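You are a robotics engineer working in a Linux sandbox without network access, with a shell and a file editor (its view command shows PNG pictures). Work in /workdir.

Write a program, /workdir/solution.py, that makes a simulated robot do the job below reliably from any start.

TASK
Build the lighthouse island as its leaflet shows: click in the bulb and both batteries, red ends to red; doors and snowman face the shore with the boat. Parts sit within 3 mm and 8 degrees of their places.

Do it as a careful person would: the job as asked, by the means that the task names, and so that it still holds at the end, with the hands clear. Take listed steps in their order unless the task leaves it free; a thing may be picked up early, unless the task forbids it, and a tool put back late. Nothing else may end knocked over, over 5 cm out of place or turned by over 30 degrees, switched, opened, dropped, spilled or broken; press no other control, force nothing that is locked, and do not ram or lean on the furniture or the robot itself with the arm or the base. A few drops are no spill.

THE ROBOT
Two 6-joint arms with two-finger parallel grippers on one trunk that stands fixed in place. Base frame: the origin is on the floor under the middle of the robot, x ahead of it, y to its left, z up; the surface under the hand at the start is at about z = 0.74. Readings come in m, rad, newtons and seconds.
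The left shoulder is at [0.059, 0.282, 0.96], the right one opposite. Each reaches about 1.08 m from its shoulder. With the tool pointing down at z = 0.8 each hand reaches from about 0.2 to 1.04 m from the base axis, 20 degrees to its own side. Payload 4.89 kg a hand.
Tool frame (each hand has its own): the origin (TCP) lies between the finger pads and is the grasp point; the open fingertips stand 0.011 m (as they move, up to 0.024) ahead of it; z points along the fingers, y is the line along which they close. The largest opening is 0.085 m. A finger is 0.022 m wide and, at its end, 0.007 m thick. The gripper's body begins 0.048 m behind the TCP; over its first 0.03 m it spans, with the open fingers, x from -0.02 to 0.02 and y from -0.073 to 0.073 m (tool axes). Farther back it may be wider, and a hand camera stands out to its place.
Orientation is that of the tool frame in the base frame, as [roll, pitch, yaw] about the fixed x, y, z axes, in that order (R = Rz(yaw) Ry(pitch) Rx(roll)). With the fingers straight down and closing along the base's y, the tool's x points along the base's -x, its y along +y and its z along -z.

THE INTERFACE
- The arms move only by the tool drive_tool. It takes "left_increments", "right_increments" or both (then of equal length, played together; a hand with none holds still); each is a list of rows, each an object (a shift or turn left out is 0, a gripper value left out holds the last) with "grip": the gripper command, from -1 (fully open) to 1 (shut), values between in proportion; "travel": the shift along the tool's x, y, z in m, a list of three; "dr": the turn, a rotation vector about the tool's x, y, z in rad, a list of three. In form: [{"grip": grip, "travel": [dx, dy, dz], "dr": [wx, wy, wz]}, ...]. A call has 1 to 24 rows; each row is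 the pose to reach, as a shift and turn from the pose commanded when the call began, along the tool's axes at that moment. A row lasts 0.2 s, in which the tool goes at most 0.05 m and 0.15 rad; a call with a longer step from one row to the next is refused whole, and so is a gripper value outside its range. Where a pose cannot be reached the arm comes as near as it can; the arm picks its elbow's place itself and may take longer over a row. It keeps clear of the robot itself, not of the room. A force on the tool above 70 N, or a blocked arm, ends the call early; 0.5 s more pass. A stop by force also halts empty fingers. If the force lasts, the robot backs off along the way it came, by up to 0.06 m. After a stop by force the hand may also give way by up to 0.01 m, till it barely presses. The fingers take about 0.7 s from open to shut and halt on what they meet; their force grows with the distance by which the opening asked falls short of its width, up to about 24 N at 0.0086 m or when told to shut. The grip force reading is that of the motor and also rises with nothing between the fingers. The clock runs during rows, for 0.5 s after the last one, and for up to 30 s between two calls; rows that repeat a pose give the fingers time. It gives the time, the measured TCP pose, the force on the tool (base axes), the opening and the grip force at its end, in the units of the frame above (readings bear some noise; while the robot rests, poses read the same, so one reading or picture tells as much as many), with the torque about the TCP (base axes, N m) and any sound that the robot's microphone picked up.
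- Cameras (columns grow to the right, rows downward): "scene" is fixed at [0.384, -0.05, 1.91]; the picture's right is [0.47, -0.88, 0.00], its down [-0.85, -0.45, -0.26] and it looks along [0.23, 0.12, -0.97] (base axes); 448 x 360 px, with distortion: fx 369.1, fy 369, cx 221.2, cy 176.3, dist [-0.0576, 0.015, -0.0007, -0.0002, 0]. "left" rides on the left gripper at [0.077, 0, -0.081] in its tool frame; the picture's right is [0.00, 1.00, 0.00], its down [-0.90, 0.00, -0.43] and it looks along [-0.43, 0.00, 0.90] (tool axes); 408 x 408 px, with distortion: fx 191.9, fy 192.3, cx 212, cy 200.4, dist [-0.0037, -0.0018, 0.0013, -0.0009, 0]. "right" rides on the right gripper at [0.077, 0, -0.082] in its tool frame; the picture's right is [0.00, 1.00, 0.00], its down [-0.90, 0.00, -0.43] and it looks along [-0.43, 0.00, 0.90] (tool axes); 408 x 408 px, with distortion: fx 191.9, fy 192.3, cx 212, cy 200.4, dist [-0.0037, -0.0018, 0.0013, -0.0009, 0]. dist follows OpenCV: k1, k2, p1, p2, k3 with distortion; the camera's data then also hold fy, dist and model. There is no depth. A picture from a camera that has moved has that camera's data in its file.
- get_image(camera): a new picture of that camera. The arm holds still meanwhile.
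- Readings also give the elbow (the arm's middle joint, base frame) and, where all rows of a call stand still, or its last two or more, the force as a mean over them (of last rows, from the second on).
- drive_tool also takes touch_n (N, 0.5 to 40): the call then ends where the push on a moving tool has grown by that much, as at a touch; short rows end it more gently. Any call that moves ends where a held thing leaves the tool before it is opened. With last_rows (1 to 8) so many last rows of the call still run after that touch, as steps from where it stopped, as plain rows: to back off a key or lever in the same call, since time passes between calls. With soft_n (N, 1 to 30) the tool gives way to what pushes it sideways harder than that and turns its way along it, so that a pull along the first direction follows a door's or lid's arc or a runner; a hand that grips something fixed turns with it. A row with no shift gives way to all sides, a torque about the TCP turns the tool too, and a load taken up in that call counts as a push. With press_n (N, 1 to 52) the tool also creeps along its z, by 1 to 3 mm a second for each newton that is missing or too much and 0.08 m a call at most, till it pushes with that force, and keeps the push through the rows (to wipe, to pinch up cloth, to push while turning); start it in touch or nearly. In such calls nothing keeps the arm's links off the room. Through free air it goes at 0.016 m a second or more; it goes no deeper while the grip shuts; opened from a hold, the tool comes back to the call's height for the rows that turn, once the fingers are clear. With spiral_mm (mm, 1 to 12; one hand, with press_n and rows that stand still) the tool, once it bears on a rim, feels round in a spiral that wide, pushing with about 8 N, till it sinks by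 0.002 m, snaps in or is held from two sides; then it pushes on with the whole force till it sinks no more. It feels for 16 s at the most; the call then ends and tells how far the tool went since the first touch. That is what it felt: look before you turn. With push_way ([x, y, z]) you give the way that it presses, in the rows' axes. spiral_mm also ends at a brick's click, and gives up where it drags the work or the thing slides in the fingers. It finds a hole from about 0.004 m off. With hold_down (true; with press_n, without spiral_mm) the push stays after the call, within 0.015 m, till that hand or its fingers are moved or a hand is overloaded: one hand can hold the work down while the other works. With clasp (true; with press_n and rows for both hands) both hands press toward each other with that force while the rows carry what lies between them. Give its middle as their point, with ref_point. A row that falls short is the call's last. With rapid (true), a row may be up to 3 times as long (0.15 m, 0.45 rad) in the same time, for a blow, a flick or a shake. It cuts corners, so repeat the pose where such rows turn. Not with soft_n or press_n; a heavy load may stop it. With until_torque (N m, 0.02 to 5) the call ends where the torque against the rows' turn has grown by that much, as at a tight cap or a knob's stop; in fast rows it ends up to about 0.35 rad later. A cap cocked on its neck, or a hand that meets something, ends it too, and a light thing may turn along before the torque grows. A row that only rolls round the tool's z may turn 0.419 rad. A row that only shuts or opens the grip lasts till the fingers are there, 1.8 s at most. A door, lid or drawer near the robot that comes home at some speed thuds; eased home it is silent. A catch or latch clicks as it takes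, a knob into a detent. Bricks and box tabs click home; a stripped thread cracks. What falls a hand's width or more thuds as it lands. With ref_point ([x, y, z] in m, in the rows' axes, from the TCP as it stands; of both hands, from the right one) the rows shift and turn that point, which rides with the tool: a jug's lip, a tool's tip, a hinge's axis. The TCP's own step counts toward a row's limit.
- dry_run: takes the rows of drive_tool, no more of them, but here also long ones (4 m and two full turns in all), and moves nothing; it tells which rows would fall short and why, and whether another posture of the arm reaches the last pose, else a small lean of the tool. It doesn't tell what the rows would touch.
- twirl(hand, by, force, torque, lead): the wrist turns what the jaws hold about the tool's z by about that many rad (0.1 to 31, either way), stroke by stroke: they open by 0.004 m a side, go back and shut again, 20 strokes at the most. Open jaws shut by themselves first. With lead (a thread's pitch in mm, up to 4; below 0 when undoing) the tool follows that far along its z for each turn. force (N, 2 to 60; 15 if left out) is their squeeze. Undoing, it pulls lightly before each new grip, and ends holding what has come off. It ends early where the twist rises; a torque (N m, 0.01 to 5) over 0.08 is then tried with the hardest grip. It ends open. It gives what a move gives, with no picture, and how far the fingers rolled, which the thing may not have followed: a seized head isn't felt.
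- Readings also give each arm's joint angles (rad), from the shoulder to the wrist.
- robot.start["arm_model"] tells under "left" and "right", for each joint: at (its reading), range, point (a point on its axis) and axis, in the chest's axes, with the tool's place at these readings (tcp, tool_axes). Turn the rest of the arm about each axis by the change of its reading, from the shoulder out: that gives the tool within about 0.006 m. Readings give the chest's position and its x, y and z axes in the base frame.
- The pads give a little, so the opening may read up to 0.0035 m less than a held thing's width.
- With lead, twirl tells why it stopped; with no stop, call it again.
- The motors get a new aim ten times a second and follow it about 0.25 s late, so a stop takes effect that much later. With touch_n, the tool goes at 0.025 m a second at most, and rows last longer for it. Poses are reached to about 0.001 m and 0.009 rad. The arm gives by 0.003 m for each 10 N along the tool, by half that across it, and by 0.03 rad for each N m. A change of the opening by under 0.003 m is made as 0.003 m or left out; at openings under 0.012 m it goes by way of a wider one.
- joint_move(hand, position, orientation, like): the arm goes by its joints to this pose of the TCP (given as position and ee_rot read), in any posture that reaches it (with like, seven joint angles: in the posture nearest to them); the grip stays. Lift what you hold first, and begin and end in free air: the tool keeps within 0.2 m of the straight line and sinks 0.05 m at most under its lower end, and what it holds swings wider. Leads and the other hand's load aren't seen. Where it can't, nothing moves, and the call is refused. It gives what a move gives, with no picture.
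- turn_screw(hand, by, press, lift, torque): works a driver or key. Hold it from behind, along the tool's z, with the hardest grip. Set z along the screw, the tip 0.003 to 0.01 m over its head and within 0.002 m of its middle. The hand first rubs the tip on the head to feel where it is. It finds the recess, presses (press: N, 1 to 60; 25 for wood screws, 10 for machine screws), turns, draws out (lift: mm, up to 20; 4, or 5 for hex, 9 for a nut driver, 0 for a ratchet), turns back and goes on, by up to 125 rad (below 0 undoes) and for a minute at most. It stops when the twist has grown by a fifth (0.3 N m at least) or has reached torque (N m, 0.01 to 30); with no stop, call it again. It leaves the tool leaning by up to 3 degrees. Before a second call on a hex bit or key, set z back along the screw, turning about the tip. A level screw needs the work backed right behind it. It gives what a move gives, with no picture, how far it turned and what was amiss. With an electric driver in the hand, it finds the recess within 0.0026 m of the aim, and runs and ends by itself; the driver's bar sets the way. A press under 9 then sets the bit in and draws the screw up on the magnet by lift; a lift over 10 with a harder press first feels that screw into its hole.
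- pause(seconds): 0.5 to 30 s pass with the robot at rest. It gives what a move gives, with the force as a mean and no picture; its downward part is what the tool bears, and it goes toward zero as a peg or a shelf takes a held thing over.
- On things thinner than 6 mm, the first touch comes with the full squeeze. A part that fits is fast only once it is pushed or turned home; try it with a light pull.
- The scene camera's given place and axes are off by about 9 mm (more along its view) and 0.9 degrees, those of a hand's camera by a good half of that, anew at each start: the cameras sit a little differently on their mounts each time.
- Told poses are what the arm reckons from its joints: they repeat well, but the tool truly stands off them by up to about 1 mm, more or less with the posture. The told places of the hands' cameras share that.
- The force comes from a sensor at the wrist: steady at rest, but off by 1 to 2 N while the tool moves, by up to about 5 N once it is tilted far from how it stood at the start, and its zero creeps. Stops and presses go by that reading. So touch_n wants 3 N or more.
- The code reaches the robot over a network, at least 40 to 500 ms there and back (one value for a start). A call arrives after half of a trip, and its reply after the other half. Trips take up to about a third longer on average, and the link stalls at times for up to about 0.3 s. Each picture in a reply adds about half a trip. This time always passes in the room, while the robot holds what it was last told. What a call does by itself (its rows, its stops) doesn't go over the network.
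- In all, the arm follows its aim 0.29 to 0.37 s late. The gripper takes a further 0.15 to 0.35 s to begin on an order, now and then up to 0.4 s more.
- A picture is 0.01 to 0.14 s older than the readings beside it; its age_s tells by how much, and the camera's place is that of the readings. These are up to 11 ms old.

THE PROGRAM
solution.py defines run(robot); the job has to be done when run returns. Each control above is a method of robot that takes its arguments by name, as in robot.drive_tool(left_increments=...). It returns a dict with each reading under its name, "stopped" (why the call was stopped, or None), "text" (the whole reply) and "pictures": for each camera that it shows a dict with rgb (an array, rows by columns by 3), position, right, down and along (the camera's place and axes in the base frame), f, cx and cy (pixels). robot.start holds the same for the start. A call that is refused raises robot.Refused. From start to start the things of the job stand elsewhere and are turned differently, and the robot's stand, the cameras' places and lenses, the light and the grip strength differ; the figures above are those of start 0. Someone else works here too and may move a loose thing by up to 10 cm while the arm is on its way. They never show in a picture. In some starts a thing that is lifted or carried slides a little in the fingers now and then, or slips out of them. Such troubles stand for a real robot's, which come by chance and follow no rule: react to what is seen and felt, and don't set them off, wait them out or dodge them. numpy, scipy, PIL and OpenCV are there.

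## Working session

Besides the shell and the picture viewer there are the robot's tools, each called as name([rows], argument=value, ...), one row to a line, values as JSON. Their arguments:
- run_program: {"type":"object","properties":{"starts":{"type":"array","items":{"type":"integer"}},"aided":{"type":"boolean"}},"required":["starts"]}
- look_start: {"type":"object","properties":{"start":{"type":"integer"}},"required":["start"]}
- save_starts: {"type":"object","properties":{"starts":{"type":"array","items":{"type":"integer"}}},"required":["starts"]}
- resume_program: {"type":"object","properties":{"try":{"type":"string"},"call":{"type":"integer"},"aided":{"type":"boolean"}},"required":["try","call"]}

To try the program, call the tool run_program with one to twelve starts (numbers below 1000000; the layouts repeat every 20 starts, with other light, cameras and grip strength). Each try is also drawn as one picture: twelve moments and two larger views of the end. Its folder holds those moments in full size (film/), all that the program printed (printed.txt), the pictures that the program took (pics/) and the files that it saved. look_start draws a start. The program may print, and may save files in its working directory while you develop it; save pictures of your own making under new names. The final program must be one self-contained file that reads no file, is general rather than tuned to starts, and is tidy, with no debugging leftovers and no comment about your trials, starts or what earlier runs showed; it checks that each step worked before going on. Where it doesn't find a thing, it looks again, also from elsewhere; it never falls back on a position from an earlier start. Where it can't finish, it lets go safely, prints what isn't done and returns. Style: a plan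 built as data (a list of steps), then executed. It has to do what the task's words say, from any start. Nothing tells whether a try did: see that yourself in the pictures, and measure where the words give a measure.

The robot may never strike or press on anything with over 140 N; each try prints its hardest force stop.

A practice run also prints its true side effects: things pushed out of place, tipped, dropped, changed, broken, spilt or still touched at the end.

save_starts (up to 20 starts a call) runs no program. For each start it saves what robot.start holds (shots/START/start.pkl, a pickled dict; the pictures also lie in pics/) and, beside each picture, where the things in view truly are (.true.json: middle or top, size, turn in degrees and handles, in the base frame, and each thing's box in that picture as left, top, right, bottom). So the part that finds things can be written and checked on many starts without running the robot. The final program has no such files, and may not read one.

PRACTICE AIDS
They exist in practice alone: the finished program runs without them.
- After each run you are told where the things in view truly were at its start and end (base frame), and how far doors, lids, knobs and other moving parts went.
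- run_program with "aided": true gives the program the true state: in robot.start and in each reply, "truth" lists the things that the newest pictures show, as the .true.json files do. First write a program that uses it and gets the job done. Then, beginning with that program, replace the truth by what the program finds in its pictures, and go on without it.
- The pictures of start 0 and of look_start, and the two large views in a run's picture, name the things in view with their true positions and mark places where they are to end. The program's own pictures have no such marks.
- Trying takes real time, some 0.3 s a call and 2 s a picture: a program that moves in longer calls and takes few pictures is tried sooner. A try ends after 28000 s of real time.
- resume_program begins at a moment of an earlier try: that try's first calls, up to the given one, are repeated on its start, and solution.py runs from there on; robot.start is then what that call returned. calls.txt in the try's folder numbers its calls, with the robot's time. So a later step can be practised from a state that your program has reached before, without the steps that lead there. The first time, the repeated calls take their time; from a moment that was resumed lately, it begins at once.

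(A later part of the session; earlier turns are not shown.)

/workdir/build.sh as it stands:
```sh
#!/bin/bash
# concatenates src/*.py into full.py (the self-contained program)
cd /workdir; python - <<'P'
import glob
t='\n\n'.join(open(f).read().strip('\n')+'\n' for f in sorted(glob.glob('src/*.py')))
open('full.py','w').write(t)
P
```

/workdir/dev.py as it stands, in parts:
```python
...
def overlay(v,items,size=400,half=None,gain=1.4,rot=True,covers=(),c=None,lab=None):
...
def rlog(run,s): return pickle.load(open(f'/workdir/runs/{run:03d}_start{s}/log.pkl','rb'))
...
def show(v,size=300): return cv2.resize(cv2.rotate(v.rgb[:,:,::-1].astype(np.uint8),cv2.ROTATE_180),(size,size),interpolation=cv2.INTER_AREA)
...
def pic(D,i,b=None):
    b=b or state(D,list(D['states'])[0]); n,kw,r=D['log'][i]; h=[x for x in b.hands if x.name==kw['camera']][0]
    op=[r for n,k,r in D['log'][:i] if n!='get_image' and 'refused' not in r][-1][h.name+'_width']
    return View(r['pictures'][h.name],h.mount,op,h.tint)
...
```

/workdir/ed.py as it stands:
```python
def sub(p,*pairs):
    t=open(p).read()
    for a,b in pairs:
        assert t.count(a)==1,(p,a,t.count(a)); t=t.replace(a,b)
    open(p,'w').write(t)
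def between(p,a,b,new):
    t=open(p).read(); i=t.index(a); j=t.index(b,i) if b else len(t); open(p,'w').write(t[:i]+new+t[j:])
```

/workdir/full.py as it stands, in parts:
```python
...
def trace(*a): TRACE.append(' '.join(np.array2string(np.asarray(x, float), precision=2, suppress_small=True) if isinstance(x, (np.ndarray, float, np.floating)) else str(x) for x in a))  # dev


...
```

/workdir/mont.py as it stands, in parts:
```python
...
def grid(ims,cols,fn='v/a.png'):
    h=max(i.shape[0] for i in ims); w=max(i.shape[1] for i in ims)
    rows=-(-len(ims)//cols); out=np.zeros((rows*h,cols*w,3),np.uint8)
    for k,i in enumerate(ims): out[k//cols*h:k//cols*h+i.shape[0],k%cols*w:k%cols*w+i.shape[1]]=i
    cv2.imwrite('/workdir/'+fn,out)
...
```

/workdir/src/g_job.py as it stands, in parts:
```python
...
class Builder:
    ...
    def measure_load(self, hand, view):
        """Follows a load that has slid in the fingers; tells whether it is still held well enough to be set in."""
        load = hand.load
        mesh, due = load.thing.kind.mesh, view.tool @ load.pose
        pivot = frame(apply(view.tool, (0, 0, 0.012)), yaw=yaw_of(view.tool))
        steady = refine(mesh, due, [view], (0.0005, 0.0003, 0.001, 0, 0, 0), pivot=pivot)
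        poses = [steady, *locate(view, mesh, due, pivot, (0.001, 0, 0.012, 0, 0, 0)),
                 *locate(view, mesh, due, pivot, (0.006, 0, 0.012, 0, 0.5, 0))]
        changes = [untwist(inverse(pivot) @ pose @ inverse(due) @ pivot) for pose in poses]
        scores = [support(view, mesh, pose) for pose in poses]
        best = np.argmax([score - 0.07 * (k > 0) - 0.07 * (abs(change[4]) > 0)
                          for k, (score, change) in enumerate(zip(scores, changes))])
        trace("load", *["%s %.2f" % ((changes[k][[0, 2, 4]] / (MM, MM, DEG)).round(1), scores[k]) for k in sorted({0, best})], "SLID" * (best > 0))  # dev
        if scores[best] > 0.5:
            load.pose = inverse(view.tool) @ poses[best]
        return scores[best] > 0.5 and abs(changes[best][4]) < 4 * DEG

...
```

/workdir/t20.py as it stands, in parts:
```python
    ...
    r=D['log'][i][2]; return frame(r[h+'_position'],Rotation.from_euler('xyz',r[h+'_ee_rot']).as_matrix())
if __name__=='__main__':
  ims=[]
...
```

run_program(starts=[0,1,2,3])

```text
start 0: the program ran to its end; ended at 103 s after 57 calls; force stops 0; side effects: lh cell0 is still touched; picture: runs/014_start0/film.png
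truly, at the start (base frame, m): island base middle [0.647, 0.071, 0.761], turned 45.0 degrees; widest tower ring middle [0.582, 0.404, 0.756], turned 0.0 degrees; wide tower ring middle [0.955, 0.421, 0.756], turned -16.0 degrees; medium tower ring middle [0.667, 0.463, 0.756], turned -157.0 degrees; narrow tower ring middle [0.507, 0.321, 0.756], turned -52.0 degrees; narrowest tower ring middle [0.85, 0.214, 0.756], turned 121.0 degrees; lighthouse gallery middle [0.763, 0.364, 0.75], turned 132.0 degrees; lantern pane middle [0.928, 0.318, 0.758], turned -45.0 degrees; lantern dome middle [0.843, 0.402, 0.757], turned 102.0 degrees; keeper cottage middle [0.64, -0.185, 0.759], turned 161.0 degrees; cottage roof middle [0.745, -0.168, 0.762], turned -97.0 degrees; palm trunk middle [0.919, -0.242, 0.776], turned 135.0 degrees; palm crown middle [0.659, -0.3, 0.754], turned -154.0 degrees; palm trunk middle [0.784, -0.371, 0.776], turned 171.0 degrees; palm crown middle [0.717, -0.404, 0.754], turned 94.0 degrees; little rowboat middle [0.867, -0.117, 0.753], turned 84.0 degrees
truly, at the end (base frame, m): island base middle [0.647, 0.071, 0.761], turned 45.0 degrees; widest tower ring middle [0.582, 0.404, 0.756], turned 0.0 degrees; wide tower ring middle [0.955, 0.421, 0.756], turned -16.0 degrees; medium tower ring middle [0.667, 0.463, 0.756], turned -157.0 degrees; narrow tower ring middle [0.507, 0.321, 0.756], turned -52.0 degrees; narrowest tower ring middle [0.85, 0.214, 0.756], turned 121.0 degrees; lighthouse gallery middle [0.763, 0.364, 0.75], turned 132.0 degrees; lantern pane middle [0.928, 0.318, 0.758], turned -45.0 degrees; lantern dome middle [0.843, 0.402, 0.757], turned 102.0 degrees; keeper cottage middle [0.64, -0.185, 0.759], turned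 161.0 degrees; cottage roof middle [0.745, -0.168, 0.762], turned -97.0 degrees; palm trunk middle [0.919, -0.242, 0.776], turned 135.0 degrees; palm crown middle [0.659, -0.3, 0.754], turned -154.0 degrees; palm trunk middle [0.784, -0.371, 0.776], turned 171.0 degrees; palm crown middle [0.717, -0.404, 0.754], turned 94.0 degrees; little rowboat middle [0.867, -0.117, 0.753], turned 84.0 degrees
back battery TypeError("can't multiply sequence by non-int of type 'numpy.bool'")

start 1: the program ran to its end; ended at 99 s after 55 calls; force stops 0; side effects: lh cell0 is still touched; picture: runs/014_start1/film.png
truly, at the start (base frame, m): island base middle [0.522, 0.067, 0.761], turned 0.0 degrees; widest tower ring middle [0.558, 0.236, 0.756], turned 66.0 degrees; wide tower ring middle [0.738, 0.128, 0.756], turned -121.0 degrees; medium tower ring middle [0.876, 0.251, 0.756], turned 36.0 degrees; narrow tower ring middle [0.698, 0.235, 0.756], turned 157.0 degrees; narrowest tower ring middle [0.788, 0.337, 0.756], turned -3.0 degrees; lighthouse gallery middle [0.532, 0.325, 0.75], turned 7.0 degrees; lantern pane middle [0.614, 0.334, 0.758], turned 180.0 degrees; lantern dome middle [0.777, 0.267, 0.757], turned -85.0 degrees; keeper cottage middle [0.524, -0.387, 0.759], turned 170.0 degrees; cottage roof middle [0.854, -0.376, 0.762], turned 97.0 degrees; palm trunk middle [0.626, -0.165, 0.776], turned 110.0 degrees; palm crown middle [0.457, -0.22, 0.754], turned 125.0 degrees; palm trunk middle [0.492, -0.12, 0.776], turned 96.0 degrees; palm crown middle [0.583, -0.233, 0.754], turned 92.0 degrees; little rowboat middle [0.766, -0.266, 0.753], turned -6.0 degrees
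truly, at the end (base frame, m): island base middle [0.522, 0.067, 0.761], turned 0.0 degrees; widest tower ring middle [0.558, 0.236, 0.756], turned 66.0 degrees; wide tower ring middle [0.738, 0.128, 0.756], turned -121.0 degrees; medium tower ring middle [0.876, 0.251, 0.756], turned 36.0 degrees; narrow tower ring middle [0.698, 0.235, 0.756], turned 157.0 degrees; narrowest tower ring middle [0.788, 0.337, 0.756], turned -3.0 degrees; lighthouse gallery middle [0.532, 0.325, 0.75], turned 7.0 degrees; lantern pane middle [0.614, 0.334, 0.758], turned 180.0 degrees; lantern dome middle [0.777, 0.267, 0.757], turned -85.0 degrees; keeper cottage middle [0.524, -0.387, 0.759], turned 170.0 degrees; cottage roof middle [0.854, -0.376, 0.762], turned 97.0 degrees; palm crown middle [0.457, -0.22, 0.754], turned 125.0 degrees; palm trunk middle [0.492, -0.12, 0.776], turned 96.0 degrees; little rowboat middle [0.766, -0.266, 0.753], turned -6.0 degrees; sand snowman middle [0.735, -0.124, 0.766], turned 11.0 degrees; beacon bulb middle [0.789, 0.21, 0.747], turned 73.0 degrees
back battery TypeError("can't multiply sequence by non-int of type 'numpy.bool'")

start 2: the program ran to its end; ended at 109 s after 56 calls; force stops 0; side effects: lh cell1 is still touched; picture: runs/014_start2/film.png
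truly, at the start (base frame, m): island base middle [0.617, -0.066, 0.761], turned -86.0 degrees; widest tower ring middle [0.426, -0.063, 0.756], turned -133.0 degrees; wide tower ring middle [0.674, 0.137, 0.756], turned -65.0 degrees; medium tower ring middle [0.467, 0.05, 0.756], turned 132.0 degrees; narrow tower ring middle [0.532, 0.131, 0.756], turned -48.0 degrees; narrowest tower ring middle [0.754, 0.345, 0.756], turned 21.0 degrees; lighthouse gallery middle [0.555, 0.239, 0.75], turned -15.0 degrees; lantern pane middle [0.432, 0.34, 0.758], turned 137.0 degrees; lantern dome middle [0.832, 0.245, 0.757], turned -131.0 degrees; keeper cottage middle [0.641, -0.275, 0.759], turned -26.0 degrees; cottage roof middle [0.634, -0.471, 0.762], turned 164.0 degrees; palm trunk middle [0.659, -0.374, 0.776], turned -156.0 degrees; palm crown middle [0.782, -0.48, 0.754], turned 139.0 degrees; palm trunk middle [0.84, -0.331, 0.776], turned 163.0 degrees; palm crown middle [0.378, -0.318, 0.754], turned 57.0 degrees; little rowboat middle [0.784, 0.137, 0.753], turned 23.0 degrees
truly, at the end (base frame, m): island base middle [0.617, -0.066, 0.761], turned -86.0 degrees; widest tower ring middle [0.426, -0.063, 0.756], turned -133.0 degrees; wide tower ring middle [0.674, 0.137, 0.756], turned -65.0 degrees; medium tower ring middle [0.467, 0.05, 0.756], turned 132.0 degrees; narrow tower ring middle [0.532, 0.131, 0.756], turned -48.0 degrees; narrowest tower ring middle [0.754, 0.345, 0.756], turned 21.0 degrees; lighthouse gallery middle [0.555, 0.239, 0.75], turned -15.0 degrees; lantern pane middle [0.432, 0.34, 0.758], turned 137.0 degrees; lantern dome middle [0.832, 0.245, 0.757], turned -131.0 degrees; keeper cottage middle [0.641, -0.275, 0.759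], turned -26.0 degrees; cottage roof middle [0.634, -0.471, 0.762], turned 164.0 degrees; palm trunk middle [0.659, -0.374, 0.776], turned -156.0 degrees; palm crown middle [0.782, -0.48, 0.754], turned 139.0 degrees; palm trunk middle [0.84, -0.331, 0.776], turned 163.0 degrees; palm crown middle [0.378, -0.318, 0.754], turned 57.0 degrees; little rowboat middle [0.784, 0.137, 0.753], turned 23.0 degrees
back battery TypeError("can't multiply sequence by non-int of type 'numpy.bool'")

start 3: the program ran to its end; ended at 107 s after 55 calls; force stops 0; side effects: lh cell0 is still touched; picture: runs/014_start3/film.png
truly, at the start (base frame, m): island base middle [0.675, 0.01, 0.761], turned -90.0 degrees; widest tower ring middle [0.781, 0.391, 0.756], turned 85.0 degrees; wide tower ring middle [0.678, 0.319, 0.756], turned 15.0 degrees; medium tower ring middle [0.392, 0.296, 0.756], turned -147.0 degrees; narrow tower ring middle [0.409, 0.114, 0.756], turned -148.0 degrees; narrowest tower ring middle [0.924, 0.321, 0.756], turned -163.0 degrees; lighthouse gallery middle [0.811, 0.256, 0.75], turned 153.0 degrees; lantern pane middle [0.538, 0.101, 0.758], turned -170.0 degrees; lantern dome middle [0.67, 0.236, 0.757], turned 166.0 degrees; keeper cottage middle [0.853, -0.387, 0.759], turned 53.0 degrees; cottage roof middle [0.715, -0.393, 0.762], turned -113.0 degrees; palm trunk middle [0.538, -0.129, 0.776], turned -103.0 degrees; palm crown middle [0.905, -0.272, 0.754], turned -115.0 degrees; palm trunk middle [0.496, -0.035, 0.776], turned 133.0 degrees; palm crown middle [0.736, -0.28, 0.754], turned -57.0 degrees; little rowboat middle [0.812, -0.116, 0.753], turned 89.0 degrees
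truly, at the end (base frame, m): island base middle [0.675, 0.01, 0.761], turned -90.0 degrees; widest tower ring middle [0.781, 0.391, 0.756], turned 85.0 degrees; wide tower ring middle [0.678, 0.319, 0.756], turned 15.0 degrees; medium tower ring middle [0.392, 0.296, 0.756], turned -147.0 degrees; narrow tower ring middle [0.409, 0.114, 0.756], turned -148.0 degrees; narrowest tower ring middle [0.924, 0.321, 0.756], turned -163.0 degrees; lighthouse gallery middle [0.811, 0.256, 0.75], turned 153.0 degrees; lantern pane middle [0.538, 0.101, 0.758], turned -170.0 degrees; lantern dome middle [0.67, 0.236, 0.757], turned 166.0 degrees; keeper cottage middle [0.853, -0.387, 0.759], turned 53.0 degrees; cottage roof middle [0.715, -0.393, 0.762], turned -113.0 degrees; palm trunk middle [0.538, -0.129, 0.776], turned -103.0 degrees; palm crown middle [0.905, -0.272, 0.754], turned -115.0 degrees; palm trunk middle [0.496, -0.035, 0.776], turned 133.0 degrees; little rowboat middle [0.812, -0.116, 0.753], turned 89.0 degrees; sand snowman middle [0.51, -0.192, 0.766], turned -168.0 degrees
back battery TypeError("can't multiply sequence by non-int of type 'numpy.bool'")
```

```bash
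cd /workdir && python - <<'P'
from ed import *
sub('src/g_job.py',('"SLID" * (best > 0)','"SLID" * int(best > 0)'))
P
./build.sh; cat runs/014_start0/trace.txt | grep -v '^    \[pic'
```

```text
island score 0.66
leaflet score 0.49
mount left [-6.28 -2.1  -0.52  2.08  7.93  1.95] [0.78 0.68 0.74 0.77]
mount right [ 2.86  5.17 -4.35  5.18  9.88 -2.13] [0.83 0.69 0.78 0.76]
loose [('dome', 0.87), ('roof', 0.86), ('pane', 0.84), ('medium ring', 0.8), ('narrowest ring', 0.79), ('widest ring', 0.77), ('palm crown', 0.76), ('bulb', 0.76), ('palm crown', 0.75), ('narrow ring', 0.74), ('wide ring', 0.7), ('battery', 0.68), ('cottage', 0.67), ('battery', 0.67), ('boat', 0.67), ('palm trunk', 0.67), ('palm trunk', 0.64), ('snowman', 0.63), ('gallery', 0.59)]
== back battery 48
route left 6.67 -116.27 -0. 0.
refind battery 0.65 [0.18 0.23] -0.4
gripped battery 13.7 [-0.09 -0.04  0.77] [-0.6 -0.3  0.2]
held [-0.26  0.28 -0.18] 0.69
Traceback (most recent call last):
  File "solution.py", line 12, in run
    if not b.build(step):
           ~~~~~~~^^^^^^
  File "/workdir/full.py", line 1630, in build
    self.fit(step)
    ~~~~~~~~^^^^^^
  File "/workdir/full.py", line 1616, in fit
    self.set_in(step, route)
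    ~~~~~~~~~~~^^^^^^^^^^^^^
  File "/workdir/full.py", line 1522, in set_in
    steady = self.measure_load(hand, view)
  File "/workdir/full.py", line 1442, in measure_load
    trace("load", *["%s %.2f" % ((changes[k][[0, 2, 4]] / (MM, MM, DEG)).round(1), scores[k]) for k in sorted({0, best})], "SLID" * (best > 0))  # dev
                                                                                                                           ~~~~~~~^~~~~~~~~~~~
TypeError: can't multiply sequence by non-int of type 'numpy.bool'
```

run_program(starts=[0,1,2,3])

```text
start 0: the program ran to its end; ended at 222 s after 126 calls; force stops 0; side effects: lh cell1 is still touched; picture: runs/015_start0/film.png
truly, at the start (base frame, m): island base middle [0.647, 0.071, 0.761], turned 45.0 degrees; widest tower ring middle [0.582, 0.404, 0.756], turned 0.0 degrees; wide tower ring middle [0.955, 0.421, 0.756], turned -16.0 degrees; medium tower ring middle [0.667, 0.463, 0.756], turned -157.0 degrees; narrow tower ring middle [0.507, 0.321, 0.756], turned -52.0 degrees; narrowest tower ring middle [0.85, 0.214, 0.756], turned 121.0 degrees; lighthouse gallery middle [0.763, 0.364, 0.75], turned 132.0 degrees; lantern pane middle [0.928, 0.318, 0.758], turned -45.0 degrees; lantern dome middle [0.843, 0.402, 0.757], turned 102.0 degrees; keeper cottage middle [0.64, -0.185, 0.759], turned 161.0 degrees; cottage roof middle [0.745, -0.168, 0.762], turned -97.0 degrees; palm trunk middle [0.919, -0.242, 0.776], turned 135.0 degrees; palm crown middle [0.659, -0.3, 0.754], turned -154.0 degrees; palm trunk middle [0.784, -0.371, 0.776], turned 171.0 degrees; palm crown middle [0.717, -0.404, 0.754], turned 94.0 degrees; little rowboat middle [0.867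, -0.117, 0.753], turned 84.0 degrees
truly, at the end (base frame, m): island base middle [0.572, 0.061, 0.761], turned 46.0 degrees; widest tower ring middle [0.582, 0.404, 0.756], turned 0.0 degrees; wide tower ring middle [0.955, 0.421, 0.756], turned -16.0 degrees; medium tower ring middle [0.667, 0.463, 0.756], turned -157.0 degrees; narrow tower ring middle [0.507, 0.321, 0.756], turned -52.0 degrees; narrowest tower ring middle [0.85, 0.214, 0.756], turned 121.0 degrees; lighthouse gallery middle [0.763, 0.364, 0.75], turned 132.0 degrees; lantern pane middle [0.928, 0.318, 0.758], turned -45.0 degrees; lantern dome middle [0.843, 0.402, 0.757], turned 102.0 degrees; keeper cottage middle [0.64, -0.185, 0.759], turned 161.0 degrees; cottage roof middle [0.745, -0.168, 0.762], turned -97.0 degrees; palm trunk middle [0.919, -0.242, 0.776], turned 135.0 degrees; palm crown middle [0.659, -0.3, 0.754], turned -154.0 degrees; palm trunk middle [0.784, -0.371, 0.776], turned 171.0 degrees; palm crown middle [0.717, -0.404, 0.754], turned 94.0 degrees; little rowboat middle [0.867, -0.117, 0.753], turned 84.0 degrees
back battery: the island is not where it was
back battery: the island is not where it was
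back battery: the island is not where it was
back battery: the island is not where it was
back battery: the island is not where it was
back battery: the island is not where it was
NOT DONE back battery

start 1: the program ran to its end; ended at 821 s after 504 calls; force stops 0; side effects: lh lantern is still touched; picture: runs/015_start1/film.png
truly, at the start (base frame, m): island base middle [0.522, 0.067, 0.761], turned 0.0 degrees; widest tower ring middle [0.558, 0.236, 0.756], turned 66.0 degrees; wide tower ring middle [0.738, 0.128, 0.756], turned -121.0 degrees; medium tower ring middle [0.876, 0.251, 0.756], turned 36.0 degrees; narrow tower ring middle [0.698, 0.235, 0.756], turned 157.0 degrees; narrowest tower ring middle [0.788, 0.337, 0.756], turned -3.0 degrees; lighthouse gallery middle [0.532, 0.325, 0.75], turned 7.0 degrees; lantern pane middle [0.614, 0.334, 0.758], turned 180.0 degrees; lantern dome middle [0.777, 0.267, 0.757], turned -85.0 degrees; keeper cottage middle [0.524, -0.387, 0.759], turned 170.0 degrees; cottage roof middle [0.854, -0.376, 0.762], turned 97.0 degrees; palm trunk middle [0.626, -0.165, 0.776], turned 110.0 degrees; palm crown middle [0.457, -0.22, 0.754], turned 125.0 degrees; palm trunk middle [0.492, -0.12, 0.776], turned 96.0 degrees; palm crown middle [0.583, -0.233, 0.754], turned 92.0 degrees; little rowboat middle [0.766, -0.266, 0.753], turned -6.0 degrees
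truly, at the end (base frame, m): island base middle [0.522, 0.067, 0.761], turned 0.0 degrees; widest tower ring middle [0.437, 0.084, 0.78], turned -2.0 degrees; wide tower ring middle [0.437, 0.084, 0.806], turned -136.0 degrees; medium tower ring middle [0.437, 0.084, 0.832], turned 19.0 degrees; narrow tower ring middle [0.438, 0.084, 0.858], turned 140.0 degrees; narrowest tower ring middle [0.439, 0.084, 0.884], turned -37.0 degrees; lighthouse gallery middle [0.439, 0.084, 0.904], turned -30.0 degrees; lantern pane middle [0.36, 0.519, 1.009], turned 135.0 degrees; lantern dome middle [0.777, 0.267, 0.757], turned -85.0 degrees; keeper cottage middle [0.544, 0.094, 0.783], turned 0.0 degrees; cottage roof middle [0.545, 0.094, 0.817], turned -180.0 degrees; palm trunk middle [0.626, -0.165, 0.776], turned 110.0 degrees; palm crown middle [0.457, -0.22, 0.754], turned 125.0 degrees; palm trunk middle [0.492, -0.12, 0.776], turned 96.0 degrees; palm crown middle [0.583, -0.233, 0.754], turned 92.0 degrees; little rowboat middle [0.766, -0.266, 0.753], turned -6.0 degrees
pane: the pane does not go in
pane: the pane does not go in
pane: the pane does not go in
pane: the pane does not go in
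pane: the pane does not go in
pane: the pane does not go in
NOT DONE pane

start 2: the program ran to its end; ended at 695 s after 360 calls; force stops 0; side effects: none; picture: runs/015_start2/film.png
truly, at the start (base frame, m): island base middle [0.617, -0.066, 0.761], turned -86.0 degrees; widest tower ring middle [0.426, -0.063, 0.756], turned -133.0 degrees; wide tower ring middle [0.674, 0.137, 0.756], turned -65.0 degrees; medium tower ring middle [0.467, 0.05, 0.756], turned 132.0 degrees; narrow tower ring middle [0.532, 0.131, 0.756], turned -48.0 degrees; narrowest tower ring middle [0.754, 0.345, 0.756], turned 21.0 degrees; lighthouse gallery middle [0.555, 0.239, 0.75], turned -15.0 degrees; lantern pane middle [0.432, 0.34, 0.758], turned 137.0 degrees; lantern dome middle [0.832, 0.245, 0.757], turned -131.0 degrees; keeper cottage middle [0.641, -0.275, 0.759], turned -26.0 degrees; cottage roof middle [0.634, -0.471, 0.762], turned 164.0 degrees; palm trunk middle [0.659, -0.374, 0.776], turned -156.0 degrees; palm crown middle [0.782, -0.48, 0.754], turned 139.0 degrees; palm trunk middle [0.84, -0.331, 0.776], turned 163.0 degrees; palm crown middle [0.378, -0.318, 0.754], turned 57.0 degrees; little rowboat middle [0.784, 0.137, 0.753], turned 23.0 degrees
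truly, at the end (base frame, m): island base middle [0.617, -0.066, 0.761], turned -86.0 degrees; widest tower ring middle [0.63, 0.02, 0.78], turned -88.0 degrees; wide tower ring middle [0.631, 0.019, 0.806], turned -61.0 degrees; medium tower ring middle [0.63, 0.019, 0.832], turned 122.0 degrees; narrow tower ring middle [0.63, 0.019, 0.858], turned -59.0 degrees; narrowest tower ring middle [0.629, 0.019, 0.884], turned -20.0 degrees; lighthouse gallery middle [0.629, 0.019, 0.904], turned -26.0 degrees; lantern pane middle [0.63, 0.019, 0.924], turned 110.0 degrees; lantern dome middle [0.63, 0.019, 0.952], turned -157.0 degrees; keeper cottage middle [0.647, -0.087, 0.783], turned -86.0 degrees; cottage roof middle [0.647, -0.087, 0.817], turned -86.0 degrees; palm trunk middle [0.661, -0.17, 0.8], turned -138.0 degrees; palm crown middle [0.585, -0.169, 0.842], turned 171.0 degrees; palm trunk middle [0.586, -0.168, 0.801], turned -177.0 degrees; palm crown middle [0.661, -0.169, 0.842], turned 68.0 degrees; little rowboat middle [0.572, -0.07, 0.777], turned -86.0 degrees
bulb: the bulb has turned in the fingers
bulb: the bulb is not where it was
bulb: the fingers missed the bulb
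bulb: the bulb is not where it was
bulb: the bulb slipped out of the fingers
bulb: the fingers missed the bulb
NOT DONE bulb
boat: the fingers met something beside the boat

start 3: the program ran to its end; ended at 482 s after 240 calls; force stops 0; side effects: lh bulb is still touched; picture: runs/015_start3/film.png
truly, at the start (base frame, m): island base middle [0.675, 0.01, 0.761], turned -90.0 degrees; widest tower ring middle [0.781, 0.391, 0.756], turned 85.0 degrees; wide tower ring middle [0.678, 0.319, 0.756], turned 15.0 degrees; medium tower ring middle [0.392, 0.296, 0.756], turned -147.0 degrees; narrow tower ring middle [0.409, 0.114, 0.756], turned -148.0 degrees; narrowest tower ring middle [0.924, 0.321, 0.756], turned -163.0 degrees; lighthouse gallery middle [0.811, 0.256, 0.75], turned 153.0 degrees; lantern pane middle [0.538, 0.101, 0.758], turned -170.0 degrees; lantern dome middle [0.67, 0.236, 0.757], turned 166.0 degrees; keeper cottage middle [0.853, -0.387, 0.759], turned 53.0 degrees; cottage roof middle [0.715, -0.393, 0.762], turned -113.0 degrees; palm trunk middle [0.538, -0.129, 0.776], turned -103.0 degrees; palm crown middle [0.905, -0.272, 0.754], turned -115.0 degrees; palm trunk middle [0.496, -0.035, 0.776], turned 133.0 degrees; palm crown middle [0.736, -0.28, 0.754], turned -57.0 degrees; little rowboat middle [0.812, -0.116, 0.753], turned 89.0 degrees
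truly, at the end (base frame, m): island base middle [0.675, 0.01, 0.761], turned -90.0 degrees; widest tower ring middle [0.694, 0.094, 0.78], turned -92.0 degrees; wide tower ring middle [0.694, 0.094, 0.806], turned 0.0 degrees; medium tower ring middle [0.695, 0.094, 0.832], turned -162.0 degrees; narrow tower ring middle [0.695, 0.093, 0.858], turned -148.0 degrees; narrowest tower ring middle [0.695, 0.093, 0.884], turned -163.0 degrees; lighthouse gallery middle [0.695, 0.093, 0.904], turned 137.0 degrees; lantern pane middle [0.538, 0.101, 0.758], turned -170.0 degrees; lantern dome middle [0.67, 0.236, 0.757], turned 166.0 degrees; keeper cottage middle [0.703, -0.013, 0.783], turned -90.0 degrees; cottage roof middle [0.703, -0.013, 0.817], turned -90.0 degrees; palm trunk middle [0.538, -0.129, 0.776], turned -103.0 degrees; palm crown middle [0.905, -0.272, 0.754], turned -115.0 degrees; palm trunk middle [0.496, -0.035, 0.776], turned 133.0 degrees; palm crown middle [0.736, -0.28, 0.754], turned -57.0 degrees; little rowboat middle [0.812, -0.116, 0.753], turned 89.0 degrees
back battery: the battery is not where it was
back battery: the back battery has turned in the fingers
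bulb: the bulb has turned in the fingers
bulb: there is no room to put the bulb down
bulb: there is no room to put the bulb down
bulb: there is no room to put the bulb down
bulb: there is no room to put the bulb down
bulb: there is no room to put the bulb down
NOT DONE bulb
```

```bash
cd /workdir; cat > tt.sh <<'E'
#!/bin/bash
# tt.sh run start from to : trace between two step names, pics inlined
f=runs/$(printf %03d $1)_start$2/trace.txt
awk -v a="== $3" -v b="== $4" 'index($0,a)==1{p=1} p&&b!="== "&&index($0,b)==1{p=0} p' $f | sed 's/^    \[pic \([0-9]*\) \(.\).*/#\1\2/' | tr -s ' ' | awk '/^#/{printf "%s ",$0;next}{print}'
E
chmod +x tt.sh; ./tt.sh 15 1 "back battery" "pane"; ./tt.sh 15 1 "pane" "" | head -30
```

```text
== back battery 48
route right 6.15 74.37 -0. 0.
#50r refind battery 0.65 [ 1.16 -1.42] -0.72
gripped battery 13.6 [ 0.17 -0.05 0.63] [-0.3 0.2 0.3]
#53r held [ 0.24 -0.06 -0.02] 0.74
#55r load [ 0.1 -0.3 -0. ] 0.77 [ 1.1 -1.4 -0. ] 0.85 SLID
island [0.08 0.33] -0. 0.82
#58r load [0.1 0. 0. ] 0.73 
set back battery 0 4.66 [0.37 0.05] [-1.3 -1.1 4.4] False 0.04
#61r touch [0.13 0.15 4.55] [0.1 0.4 0.2] False
press [ 0.23 0.65 -0.25] [-0.9 0.9 9.6] True
#69l island [ 0.23 -0.18] -0.09 0.83
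check back battery [-0.38 -0.27 -0.1 ] 0.72
== front battery 69
route left 6.65 -75.78 -0. 0.
#71l refind battery 0.64 [-0.56 -0.27] -0.02
gripped battery 14. [ 0.57 0.15 -0.4 ] [-0.6 -0.6 0.1]
#74l held [ 0.5 -0.01 0.1 ] 0.72
#76l load [ 0.1 -0.3 -0. ] 0.78 [ 0.7 -0.6 1.5] 0.87 SLID
island [-0. 0.3] 0.07 0.87
#79l load [-0. 0. -0.] 0.69 
set front battery 0 5.23 [-0.08 -0.12] [-1.7 0.2 5.1] False 1.54
#82l touch [-0.22 0.21 5.03] [-0.2 -0.3 0. ] False
press [ 0.28 -0.29 0.63] [-3.1 1.5 12.7] True
#89l island [ 0.3 -0.07] 0.05 0.87
check front battery [-0.27 -0.06 -0.33] 0.76
== cottage 89
#92r refind cottage 0.68 [1.77 1.13] -0.11
front cottage 0. None 0.73
#94r refind cottage 0.66 [ 0.1 -0.01] 0.
front cottage 0. None 0.88
#96r refind cottage 0.71 [ 0.49 -0.4 ] 0.07
front cottage 1.24 180. 0.78
route right 2.45 -10.93 -0. 0.
#98r refind cottage 0.64 [ 0.08 -0.13] 0.02
gripped cottage 59.8 [ 0.1 -0.42 0.05] [-0.4 0.2 0.1]
#101r held [-0.06 -0. -0.23] 0.86
#104r load [ 1.8 -4. -0. ] 0.46 [-0.3 -5.1 -0.2] 0.90 SLID
island [-0.94 -0.89] -0.12 0.75
#107r load [0. 0.1 0. ] 0.79 
set cottage 0 -0.05 [0.06 0.31] [-0.1 0.2 0.6] True -0.3
#112l island [0.21 0.99] 0.01 0.69
check cottage [ 0.43 -0.14 -0.09] 0.88
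== roof 112
route right 0.32 6.68 -0. 180.
#115r refind roof 0.8 [2.13 0.07] -0.13
gripped roof 16.1 [ 0.15 -0.45 -0.24] [0.3 0.1 0.3]
#118r held [ 0.18 0.04 -0.07] 0.84
#120r load [ 0.4 -0.5 -0. ] 0.89 
island [-0.39 -0.39] 0.1 0.69
under [ 0.21 -0.04] 0.82
#123r load [-0.1 0.1 0. ] 0.87 
set roof 0 -0.24 [0.53 0.53] [0.2 0.4 1.4] True -0.04
#127l island [0.2 0.68] 0.03 0.75
check roof [-0.72 0.04 -0.31] 0.88
== widest ring 127
#129l refind widest ring 0.84 [-1.14 1.33] 0.
front widest ring 0.1 None 0.56
#131l refind widest ring 0.8 [ 0.67 -0.07] 0.
front widest ring 0.21 None 0.55
#133l refind widest ring 0.84 [-0.38 -0.19] 0.
front widest ring 0.19 None 0.55
#135l refind widest ring 0.84 [ 0.01 -0.19] 0.
front widest ring 0.05 None 0.56
#137l refind widest ring 0.75 [-0.28 0.05] 0.
front widest ring 1. 67.66 0.83
route left 2.65 -97.34 -0. 0.
#139l refind widest ring 0.81 [-0.16 -0.07] 0.
gripped widest ring 56. [-0.12 -0.15 0.43] [-0.2 0.1 0.2]
#142l held [-0.08 -0.21 0. ] 0.88
#144l load [ 0.2 -0.3 0. ] 0.90 
island [ 0.32 -2.3 ] -0.25 0.63
#147l load [-0. 0. 0.] 0.89 
set widest ring 0 -0.28 [-0.2 0.23] [-0.2 0.4 0.5] True -0.11
#151l island [-0.32 1.16] 0.32 0.74
front widest ring 0.67 355.73 0.91
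check widest ring [ 0.59 -0.28 -4.27] 0.86
== wide ring 151
route left 3.42 90. -0. 345.
#153l refind wide ring 0.62 [0.49 0.46] 0.
gripped wide ring 51.4 [0.07 0.12 0.31] [-0.5 -0.1 0.2]
#156l held [ 0.3 -0.27 -0. ] 0.83
#158l load [ 0. -0.1 -0. ] 0.87 
island [0.48 0.16] -0.11 0.74
under [ 0.31 -0.43] 0.87
#161l load [ 0. 0. -0.] 0.86 
set wide ring 0 0.09 [ 0.23 -0.08] [-1.3 0.4 4.1] False -0.04
#164l island [-0.3 -0.17] 0.09 0.76
check wide ring [0.31 0.41 0. ] 0.87
== medium ring 164
route left 3.88 75. -0. 345.
#166l refind medium ring 0.8 [ 0.91 -0.59] 0.
gripped medium ring 47.6 [ 0.1 -1.15 -0.85] [-0.8 0.1 0.4]
#169l held [-0.13 -0.24 0. ] 0.75
#171l load [ 0.2 -0.4 0. ] 0.85 
island [ 0.26 -0.15] -0.13 0.64
under [0.24 0.15] 0.84
#174l load [ 0.1 -0.1 0. ] 0.87 
set medium ring 0 -0.19 [-0.24 0.16] [-0.2 -0.1 1.1] True -0.06
#177l island [-0.33 0.2 ] 0.14 0.78
check medium ring [ 0.26 0.16 -0. ] 0.85
== narrow ring 177
route left 3.48 90. -0. 345.
#179l refind narrow ring 0.76 [-0.62 0.45] 0.
gripped narrow ring 42.7 [ 0.03 -0.15 0.37] [-0.5 -0.1 0.4]
#182l held [-0.04 -0.35 -0. ] 0.8
#184l load [-0. 0.1 -0. ] 0.88 
island [ 0.29 -0.31] -0.09 0.51
under [-0.1 0.4] 0.85
#187l load [ 0. -0.1 -0. ] 0.84 
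set narrow ring 0 0.09 [0.46 0.35] [-0.6 0.1 0.7] True 0.21
#190l island [-0.34 0.16] 0.12 0.81
check narrow ring [0.66 0.46 0. ] 0.9
== narrowest ring 190
route left 3.42 105. -0. 330.
#192l refind narrowest ring 0.85 [-1.76 0.14] 0.
gripped narrowest ring 38.8 [ 0.32 0.23 -0.48] [-0.1 0.1 0.2]
#195l held [ 0.26 -0.28 0. ] 0.88
#197l load [ 0.1 -0.2 -0. ] 0.87 
island [ 0.09 -0.21] -0.16 0.58
under [0.37 0.59] 0.86
#200l load [ 0.1 -0.2 0. ] 0.87 
set narrowest ring 0 -0.09 [ 0.69 -0.32] [-0.3 -0.4 0.9] True 0.09
#203l island [-0.09 0.15] 0.14 0.8
check narrowest ring [ 0.67 -0.02 -0. ] 0.87
== gallery 203
route left 1.29 135. -0. 330.
#205l refind gallery 0.45 [-0. 1.16] 0.
gripped gallery 53.9 [ 0.34 -0.16 0.41] [-0.3 0.2 0.1]
#208l held [ 0.03 -0.23 0. ] 0.61
#210l load [ 0. -0.1 0. ] 0.66 
island [ 0.3 -0.42] -0.08 0.55
under [0.27 0.26] 0.86
#213l load [ 0. -0. -0.] 0.67 
set gallery 0 -0.08 [ 0.45 -0.5 ] [-0.4 0.5 0.6] True -0.17
#216l island [-0.82 0.14] 0.1 0.73
check gallery [ 1.54 -0.26 -0. ] 0.74
== bulb 216
route left 3.1 79.7 10. 285.
#218l refind bulb 0.74 [ 2.12 -0.32] -6.93
gripped bulb 14. [-0.32 0.27 -0.41] [-0.5 0.3 0.4]
#221l held [ 0.32 -0.16 -0.03] 0.81
#223l load [ 0.1 -0.3 -0. ] 0.73 [-6. -7.1 -3.8] 0.84 SLID
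island [-3.36 -0.49] -0.05 0.87
under [5.41 0.51] 0.65
#226l load [-0. 0.2 -0. ] 0.57 [5.4 4.9 2.4] 0.76 SLID
set bulb 0 5.15 [0.57 0.3 ] [-2.2 -1.6 2.7] False -83.67
#229l touch [ 0.12 0.13 -2.25] [-0.1 0.2 0. ] False
press [ 1.52 -0.17 -8.25] [-0.8 1.1 11.7] False
press [ 1.62 -0.27 -8.65] [-0.9 1.4 20.5] False
press [ 2.02 -0.57 -9.25] [-1.1 1. 28.9] False
#238l island [4.17 0.89] 0.05 0.69
check bulb [0.08 0.37 0. ] 0.52
== pane 238
route left 1.44 45. -0. 330.
#240l refind pane 0.79 [-1.73 0.94] 0.
gripped pane 32.9 [ 0.54 -0.59 -0.64] [-0.8 0. 0.2]
#243l held [ 0.46 -0.2 0. ] 0.76
#245l load [-0.2 0.2 -0. ] 0.76 
island [0.04 0.2 ] -0.08 0.65
under [ 1.23 -1.55] 0.64
#248l load [-0.1 0.1 -0. ] 0.75 
set pane 0 18.85 [0.29 0.13] [-0.6 0.3 1.4] True -0.18
#251l load [-0.1 0.1 0. ] 0.75 
set pane 1 19.1 [ 0.55 -0.1 ] [-0.5 0.1 0.8] True -0.18
#254l load [-0.1 0.1 -0. ] 0.74 
set pane 2 18.87 [-0.14 -0.66] [-0.7 0.1 1.3] True -0.18
#257l load [ 0. 0. -0.] 0.77 
set pane 3 19.01 [0.22 0. ] [-0.6 0.2 1.3] True -0.18
#260l load [-0. -0. 0.] 0.74 
set pane 4 19.26 [0.12 0.2 ] [-0.5 -0.2 1.7] True -0.18
#263l load [ 0. -0. -0.] 0.77 
set pane 5 19.29 [ 0.45 -0.35] [-0.5 0.2 1.3] True -0.18
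#266l load [-0.1 0.1 0. ] 0.74 
set pane 6 18.54 [-0.47 -0.55] [-0.7 -0.4 1.6] True -0.18
#269l load [ 0. 0. -0.] 0.73 
set pane 7 19.38 [-0.12 -0.16] [-0.3 -0.3 1.5] True -0.18
#272l load [-0. 0. 0.] 0.75 
set pane 8 19.03 [ 0.39 -0.47] [-0.6 0.2 1.7] True -0.18
#275l load [-0. 0. -0.] 0.75 
set pane 9 19.36 [ 0.44 -0.06] [-0.5 0.1 1.5] True -0.18
#278l load [ 0. -0. -0.] 0.76 
set pane 10 19.15 [ 0.06 -0.6 ] [-0.7 0.2 1.4] True -0.18
```

```bash
cd /workdir && ./tt.sh 15 2 "gallery" ""; echo ------; ./tt.sh 15 3 "back battery" "cottage";  ./tt.sh 15 3 "bulb" "" | head -24
```

```text
== gallery 189
route left 1.25 -75. -0. 75.
#191l refind gallery 0.47 [ 1.29 -0.46] 0.
gripped gallery 54.4 [0.41 0.35 0.18] [-0.2 0.6 1.2]
#194l held [-0.06 0.35 0. ] 0.66
#196l load [ 0.1 -0.2 -0. ] 0.70 
island [0.15 0.25] 0.1 0.75
under [0.9 0.15] 0.86
#199l load [ 0. -0. -0.] 0.69 
set gallery 0 -0.29 [ 0.09 -0.37] [0.1 0.8 3.8] False -0.12
#202l island [ 0.31 -0.48] -0.04 0.77
check gallery [-0.43 0.42 -0. ] 0.72
== bulb 202
route left 3.68 -102.45 20. 30.
#204l refind bulb 0.71 [1.23 0.56] 0.43
gripped bulb 13.6 [-0.74 0.68 -1.09] [-0.2 0.7 1.1]
#207l held [0.28 0.13 0.04] 0.83
#210l load [-0. -0.1 -0. ] 0.67 [-5.6 -8.6 -2.7] 0.78 SLID
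island [-1.31 1.04] -0.2 0.66
under [1.05 0.54] 0.7
#213l load [-0. 0.1 -0. ] 0.62 [ -5. -11.5 11.4] 0.73 SLID
set bulb 0 -9.2 [0.39 0.16] [-0.6 1.5 0. ] False -72.76
TROUBLE the bulb has turned in the fingers
#215l load [0. 0.4 0. ] 0.70 
put down bulb [0.52 0.2 ] -4.42
route left 2.85 -0. 20. 30.
#220l refind bulb 0. [-0.84 -1.63] 6.68
TROUBLE the bulb is not where it was
#222l route left 2.84 2.2 20. 30.
#224l refind bulb 0.59 [0.04 0.21] -0.75
gripped bulb 0. [-0.75 0.12 4.12] [-2.8 1.3 12. ]
TROUBLE the fingers missed the bulb
#229l route left 2.84 4.7 20. 30.
#231l refind bulb 0. [0. 0.] 0.
TROUBLE the bulb is not where it was
#233l route left 3.52 71.78 20. 30.
#235l refind bulb 0.71 [-0.46 0.52] 2.65
gripped bulb 12.8 [ 0.51 -0.63 0.4 ] [0. 1.1 3.3]
#238l held [-0.05 0.02 -0.09] 0.78
TROUBLE the bulb slipped out of the fingers
#241l route left 3.55 79.26 20. 30.
#243l refind bulb 0.64 [-0.06 -0.1 ] -4.33
gripped bulb 0. [-0.04 0.24 -0.84] [0. 0.7 0.7]
TROUBLE the fingers missed the bulb
== pane 246
route left 0.92 120. -0. 60.
#248l refind pane 0.82 [0.71 0.5 ] 0.
gripped pane 32.8 [ 0.04 -0.42 0.44] [-0.2 1. 0.8]
#251l held [ 0.16 0.27 -0. ] 0.81
#253l load [-0.3 0.3 0. ] 0.71 
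island [ 1.34 -1.38] -0.11 0.75
under [-0.2 -1.27] 0.71
#256l load [-0.1 0.1 -0. ] 0.74 
set pane 0 0.11 [-0.03 -0.05] [-1.4 0.6 5.2] False 0.11
#259l island [0.3 0.34] -0.11 0.7
check pane [ 0. -0.71 0. ] 0.78
== dome 259
route left 0.03 120. -0. 60.
#261l refind dome 0.72 [ 1. -0.18] 0.
gripped dome 11.6 [ 0.09 0.11 -0.83] [-0.3 0.5 0.7]
#264l held [ 0.25 0.11 -0. ] 0.63
#266l load [ 0.1 0.1 -0. ] 0.86 
island [-0.02 -0.2 ] 0.09 0.7
under [ 0.48 -1.1 ] 0.57
#269l load [-0.2 -0. -0. ] 0.82 
set dome 0 0.04 [0.09 0.59] [-0.1 1.1 1.5] True 0.22
#272l island [ 0.03 -0.02] -0.05 0.64
check dome [-0.04 0.34 0. ] 0.81
== back palm trunk 272
route right 0.02 30. -0. 105.
#275r refind palm trunk 0.68 [ 0.32 -2.3 ] 0.
gripped palm trunk 12.8 [-1.07 0.4 -0.01] [-1. -0.5 -0.2]
#278r held [ 0.51 -0.07 0. ] 0.7
#280r load [ 0. -0. 0.] 0.63 
island [-1.97 -1.42] 0.45 0.63
#283r load [-0.1 0.1 0. ] 0.69 
set back palm trunk 0 -0.13 [0.32 0.35] [-1.4 -0.1 4.5] False 0.16
CHECK FAILED
== front palm trunk 284
route right 0.04 30. -0. 105.
#286r refind palm trunk 0.66 [0.43 0.7 ] 0.
gripped palm trunk 12.4 [ 0.13 0.52 -1.31] [-0.4 -0.2 0.1]
#289r held [0.12 0.36 0. ] 0.84
#291r load [-0.1 0. 0. ] 0.78 
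island [-0.33 2.07] 0.16 0.62
#294r load [-0.1 0.2 0. ] 0.83 
set front palm trunk 0 0.19 [ 0.02 -0.25] [-1.3 0.2 0.9] True -0.01
CHECK FAILED
== back palm crown 295
route right 0.57 35.93 -0. 102.86
#297r refind palm crown 0.71 [-2.58 0.4 ] -0.26
gripped palm crown 14. [ 0.23 -0.31 -0.03] [-0.5 -0.5 0. ]
#300r held [ 0.35 0.41 -0.3 ] 0.74
#302r load [-0. 0. -0.] 0.66 
island [ 0.3 -1.6] -0.07 0.71
under [0.29 0.32] 0.81
#305r load [-0. 0.1 -0. ] 0.69 
set back palm crown 0 0.1 [ 0.45 -0.27] [-1.4 0.3 4.9] False -0.23
#308r island [0.22 0.25] 0.1 0.7
check back palm crown [-0.11 -0.36 -0.17] 0.75
== front palm crown 308
route right 0.04 21.13 -0. 154.29
#310r refind palm crown 0.67 [-0.83 -0.68] 0.27
gripped palm crown 14. [0.62 0.22 0. ] [-0.5 0.2 0.8]
#313r held [ 0.03 0.43 -0.6 ] 0.7
#315r load [0.1 0.1 0. ] 0.74 
island [-0.18 0.48] -0.1 0.63
under [-0.26 0.11] 0.78
#318r load [ 0.1 -0. -0. ] 0.72 
set front palm crown 0 0.04 [ 0.39 -0.11] [-1.1 -0.1 0.9] True -0.29
#321r island [ 0.39 -0.04] -0.01 0.64
check front palm crown [-0.21 0.08 0.44] 0.75
== snowman 321
#323r refind snowman 0.6 [-1. -0.23] 0.
front snowman 0. None 0.
#325r refind snowman 0.6 [ 0.16 -0.06] 0.
front snowman 0.64 27.13 0.55
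#327r refind snowman 0.62 [0.17 0.18] 0.
front snowman 1.11 4.73 0.84
route right 1.76 121.86 10. 0.
#329r refind snowman 0.51 [-0.41 -0.37] 0.
gripped snowman 18.8 [-0.45 0.03 0.46] [-0.7 -0.1 0.1]
#332r held [ 0.23 0.36 -0. ] 0.67
#334r load [-0. 0. -0.] 0.70 
island [1.62 0.73] 0.02 0.66
#337r load [0.1 0. 0. ] 0.67 
set snowman 0 -0.23 [-0.18 0.09] [-0.7 0.4 1.1] True 10.07
#340r island [ 0.29 -0.4 ] -0.03 0.66
front snowman 1.3 2.45 1.
check snowman [-0.23 -0.58 2.45] 0.7
== boat 340
route left 3.14 23.85 -0. 0.
#343l refind boat 0.55 [-0. 0.68] -0.01
TROUBLE the fingers met something beside the boat
#346l route left 2.9 23.92 -0. 0.
#348l refind boat 0.55 [0.34 0.29] 0.11
gripped boat 25.6 [ 1. 0.74 -0.28] [-0.3 1.2 1.4]
#351l held [-0.25 0.36 0.39] 0.66
#353l load [ 0.1 -0.1 0. ] 0.72 
island [-0.93 0.56] -0.3 0.66
#356l load [ 0.1 -0. 0. ] 0.70 
set boat 0 0.05 [0.12 0.08] [-0.6 1. 1.9] True -0.06
#359l island [-0.23 -0.05] -0.02 0.73
check boat [0.06 0.13 0.14] 0.82
------
== back battery 48
route right 5.94 59.53 20. 0.
#50r refind battery 0. [0. 0.] 0.
TROUBLE the battery is not where it was
#53l route left 6.07 -3.98 20. 0.
#55l refind battery 0.58 [-0.46 1.21] -0.06
gripped battery 14.1 [ 0.58 0.6 -0.07] [-0.3 -1.3 0.2]
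#58l held [0.28 0.05 0.14] 0.36
#60l load [ 0. 0. -0.] 0.83 
island [0.14 0.07] -0.08 0.77
#63l load [-0. -0.1 -0. ] 0.34 [ 0.1 2.1 11.6] 0.87 SLID
set back battery 0 7.49 [0.7 0.33] [0.1 2.2 1.5] True 20.1
TROUBLE the back battery has turned in the fingers
#65l load [ 0.1 -0. 0. ] 0.85 
put down battery [0.52 0.24] 1.15
route left 5.54 120. 30. 0.
#70l refind battery 0.64 [-1.53 1.54] 0.39
gripped battery 14.1 [-0.14 -0.06 -0.09] [0.6 3.1 2.3]
#73l held [-0.09 0.04 -0.11] 0.78
#75l load [ 0. -0.1 0. ] 0.79 
island [ 0.25 -0.05] 0.03 0.74
#78l load [-0. -0.2 0. ] 0.58 
set back battery 0 6.13 [0.11 0.31] [0.7 2. 2. ] True 29.86
#81l touch [ 0.17 -0.26 5.46] [-0.4 -0.4 0.4] False
press [ 0.97 -0.06 0.46] [-0.8 -0.5 8.6] True
#88l island [-0.14 -0.23] -0.02 0.79
check back battery [-0.41 -0.31 0.11] 0.7
== front battery 88
route left 6.85 109.04 -0. 0.
#90l refind battery 0.63 [-1.54 0.25] 1.05
gripped battery 13.5 [ 0.23 -0.27 0.11] [-0.3 -0.4 0.2]
#93l held [-0.25 -0.2 0.29] 0.75
#96l load [ 0.1 -0.4 -0. ] 0.77 
island [-0.04 0.23] -0.02 0.9
#99l load [-0.1 0. -0. ] 0.65 
set front battery 0 5.93 [0.03 0.81] [0.7 1.6 4.5] False -0.09
#102l touch [ 0.8 -0.4 5.66] [-0.1 0. 0.1] False
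press [ 0.6 -0.2 0.76] [-0.1 -0.6 10.7] True
#109l island [-0.43 -0.54] 0.02 0.91
check front battery [-0.3 -0.38 -0.23] 0.71
== bulb 229
route left 5.41 118.63 20. 135.
#231l refind bulb 0.71 [-0.51 0.57] -0.47
gripped bulb 13.5 [-0.48 0.14 -0.62] [0.5 1.7 0.8]
#234l held [ 0.22 0.11 -0.01] 0.82
#236l load [-0.1 0. -0. ] 0.59 [-4.8 -6.5 -2.3] 0.79 SLID
island [-0.86 -1.32] -0. 0.66
under [1.04 3.42] 0.68
#239l load [-0. 0.1 0. ] 0.59 [ 6.1 -4.2 25.8] 0.68 SLID
set bulb 0 6.07 [-0.3 0.21] [-1.3 -9.2 1.6] False -72.47
TROUBLE the bulb has turned in the fingers
TROUBLE there is no room to put the bulb down
TROUBLE there is no room to put the bulb down
TROUBLE there is no room to put the bulb down
TROUBLE there is no room to put the bulb down
TROUBLE there is no room to put the bulb down
```

```bash
cd /workdir && cat > vb.py <<'E'
from dev import *
import sys
def sheet(items,cols=4,size=400,half=None):
    out=[]
    for run,s,i in items:
        D=rlog(run,s); v=pic(D,i); a=show(v,size) if half is None else overlay(v,[],size=size,half=half[2],c=np.array(half[:2]))
        cv2.putText(a,f'{s}:{i}',(3,14),0,0.45,(255,255,255),1); out.append(a)
    grid(out,cols)
if __name__=='__main__':
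    sheet([(15,1,i) for i in (218,221,223,226)]+[(15,2,i) for i in (204,207,210,213)]+[(15,3,i) for i in (231,234,236,239)],half=(212,190,70))
E
python vb.py; cat mont.py
```

```text
import pickle,cv2,numpy as np,sys,glob
def rd(n): return glob.glob(f'/workdir/runs/{n:03d}_*')[0]
def load(n): return pickle.load(open(rd(n)+'/log.pkl','rb'))
def grid(ims,cols,fn='v/a.png'):
    h=max(i.shape[0] for i in ims); w=max(i.shape[1] for i in ims)
    rows=-(-len(ims)//cols); out=np.zeros((rows*h,cols*w,3),np.uint8)
    for k,i in enumerate(ims): out[k//cols*h:k//cols*h+i.shape[0],k%cols*w:k%cols*w+i.shape[1]]=i
    cv2.imwrite('/workdir/'+fn,out)
def crop(l,half=100,s=2,c=(212,200),gain=1.5,rot=True,lab=None):
    a=l['pic']['rgb'][:,:,::-1] if isinstance(l,dict) else l[:,:,::-1]
    a=cv2.getRectSubPix(np.ascontiguousarray(a),(2*half,2*half),(int(c[0])-.5,int(c[1])-.5))
    a=cv2.resize(a,None,fx=s,fy=s,interpolation=cv2.INTER_LANCZOS4)
    a=np.clip(255*(a/255.)**(1/gain),0,255).astype(np.uint8)
    if rot: a=cv2.rotate(a,cv2.ROTATE_180)
    if lab is not None: cv2.putText(a,str(lab),(3,14),0,0.5,(0,255,255),1)
    return a
```

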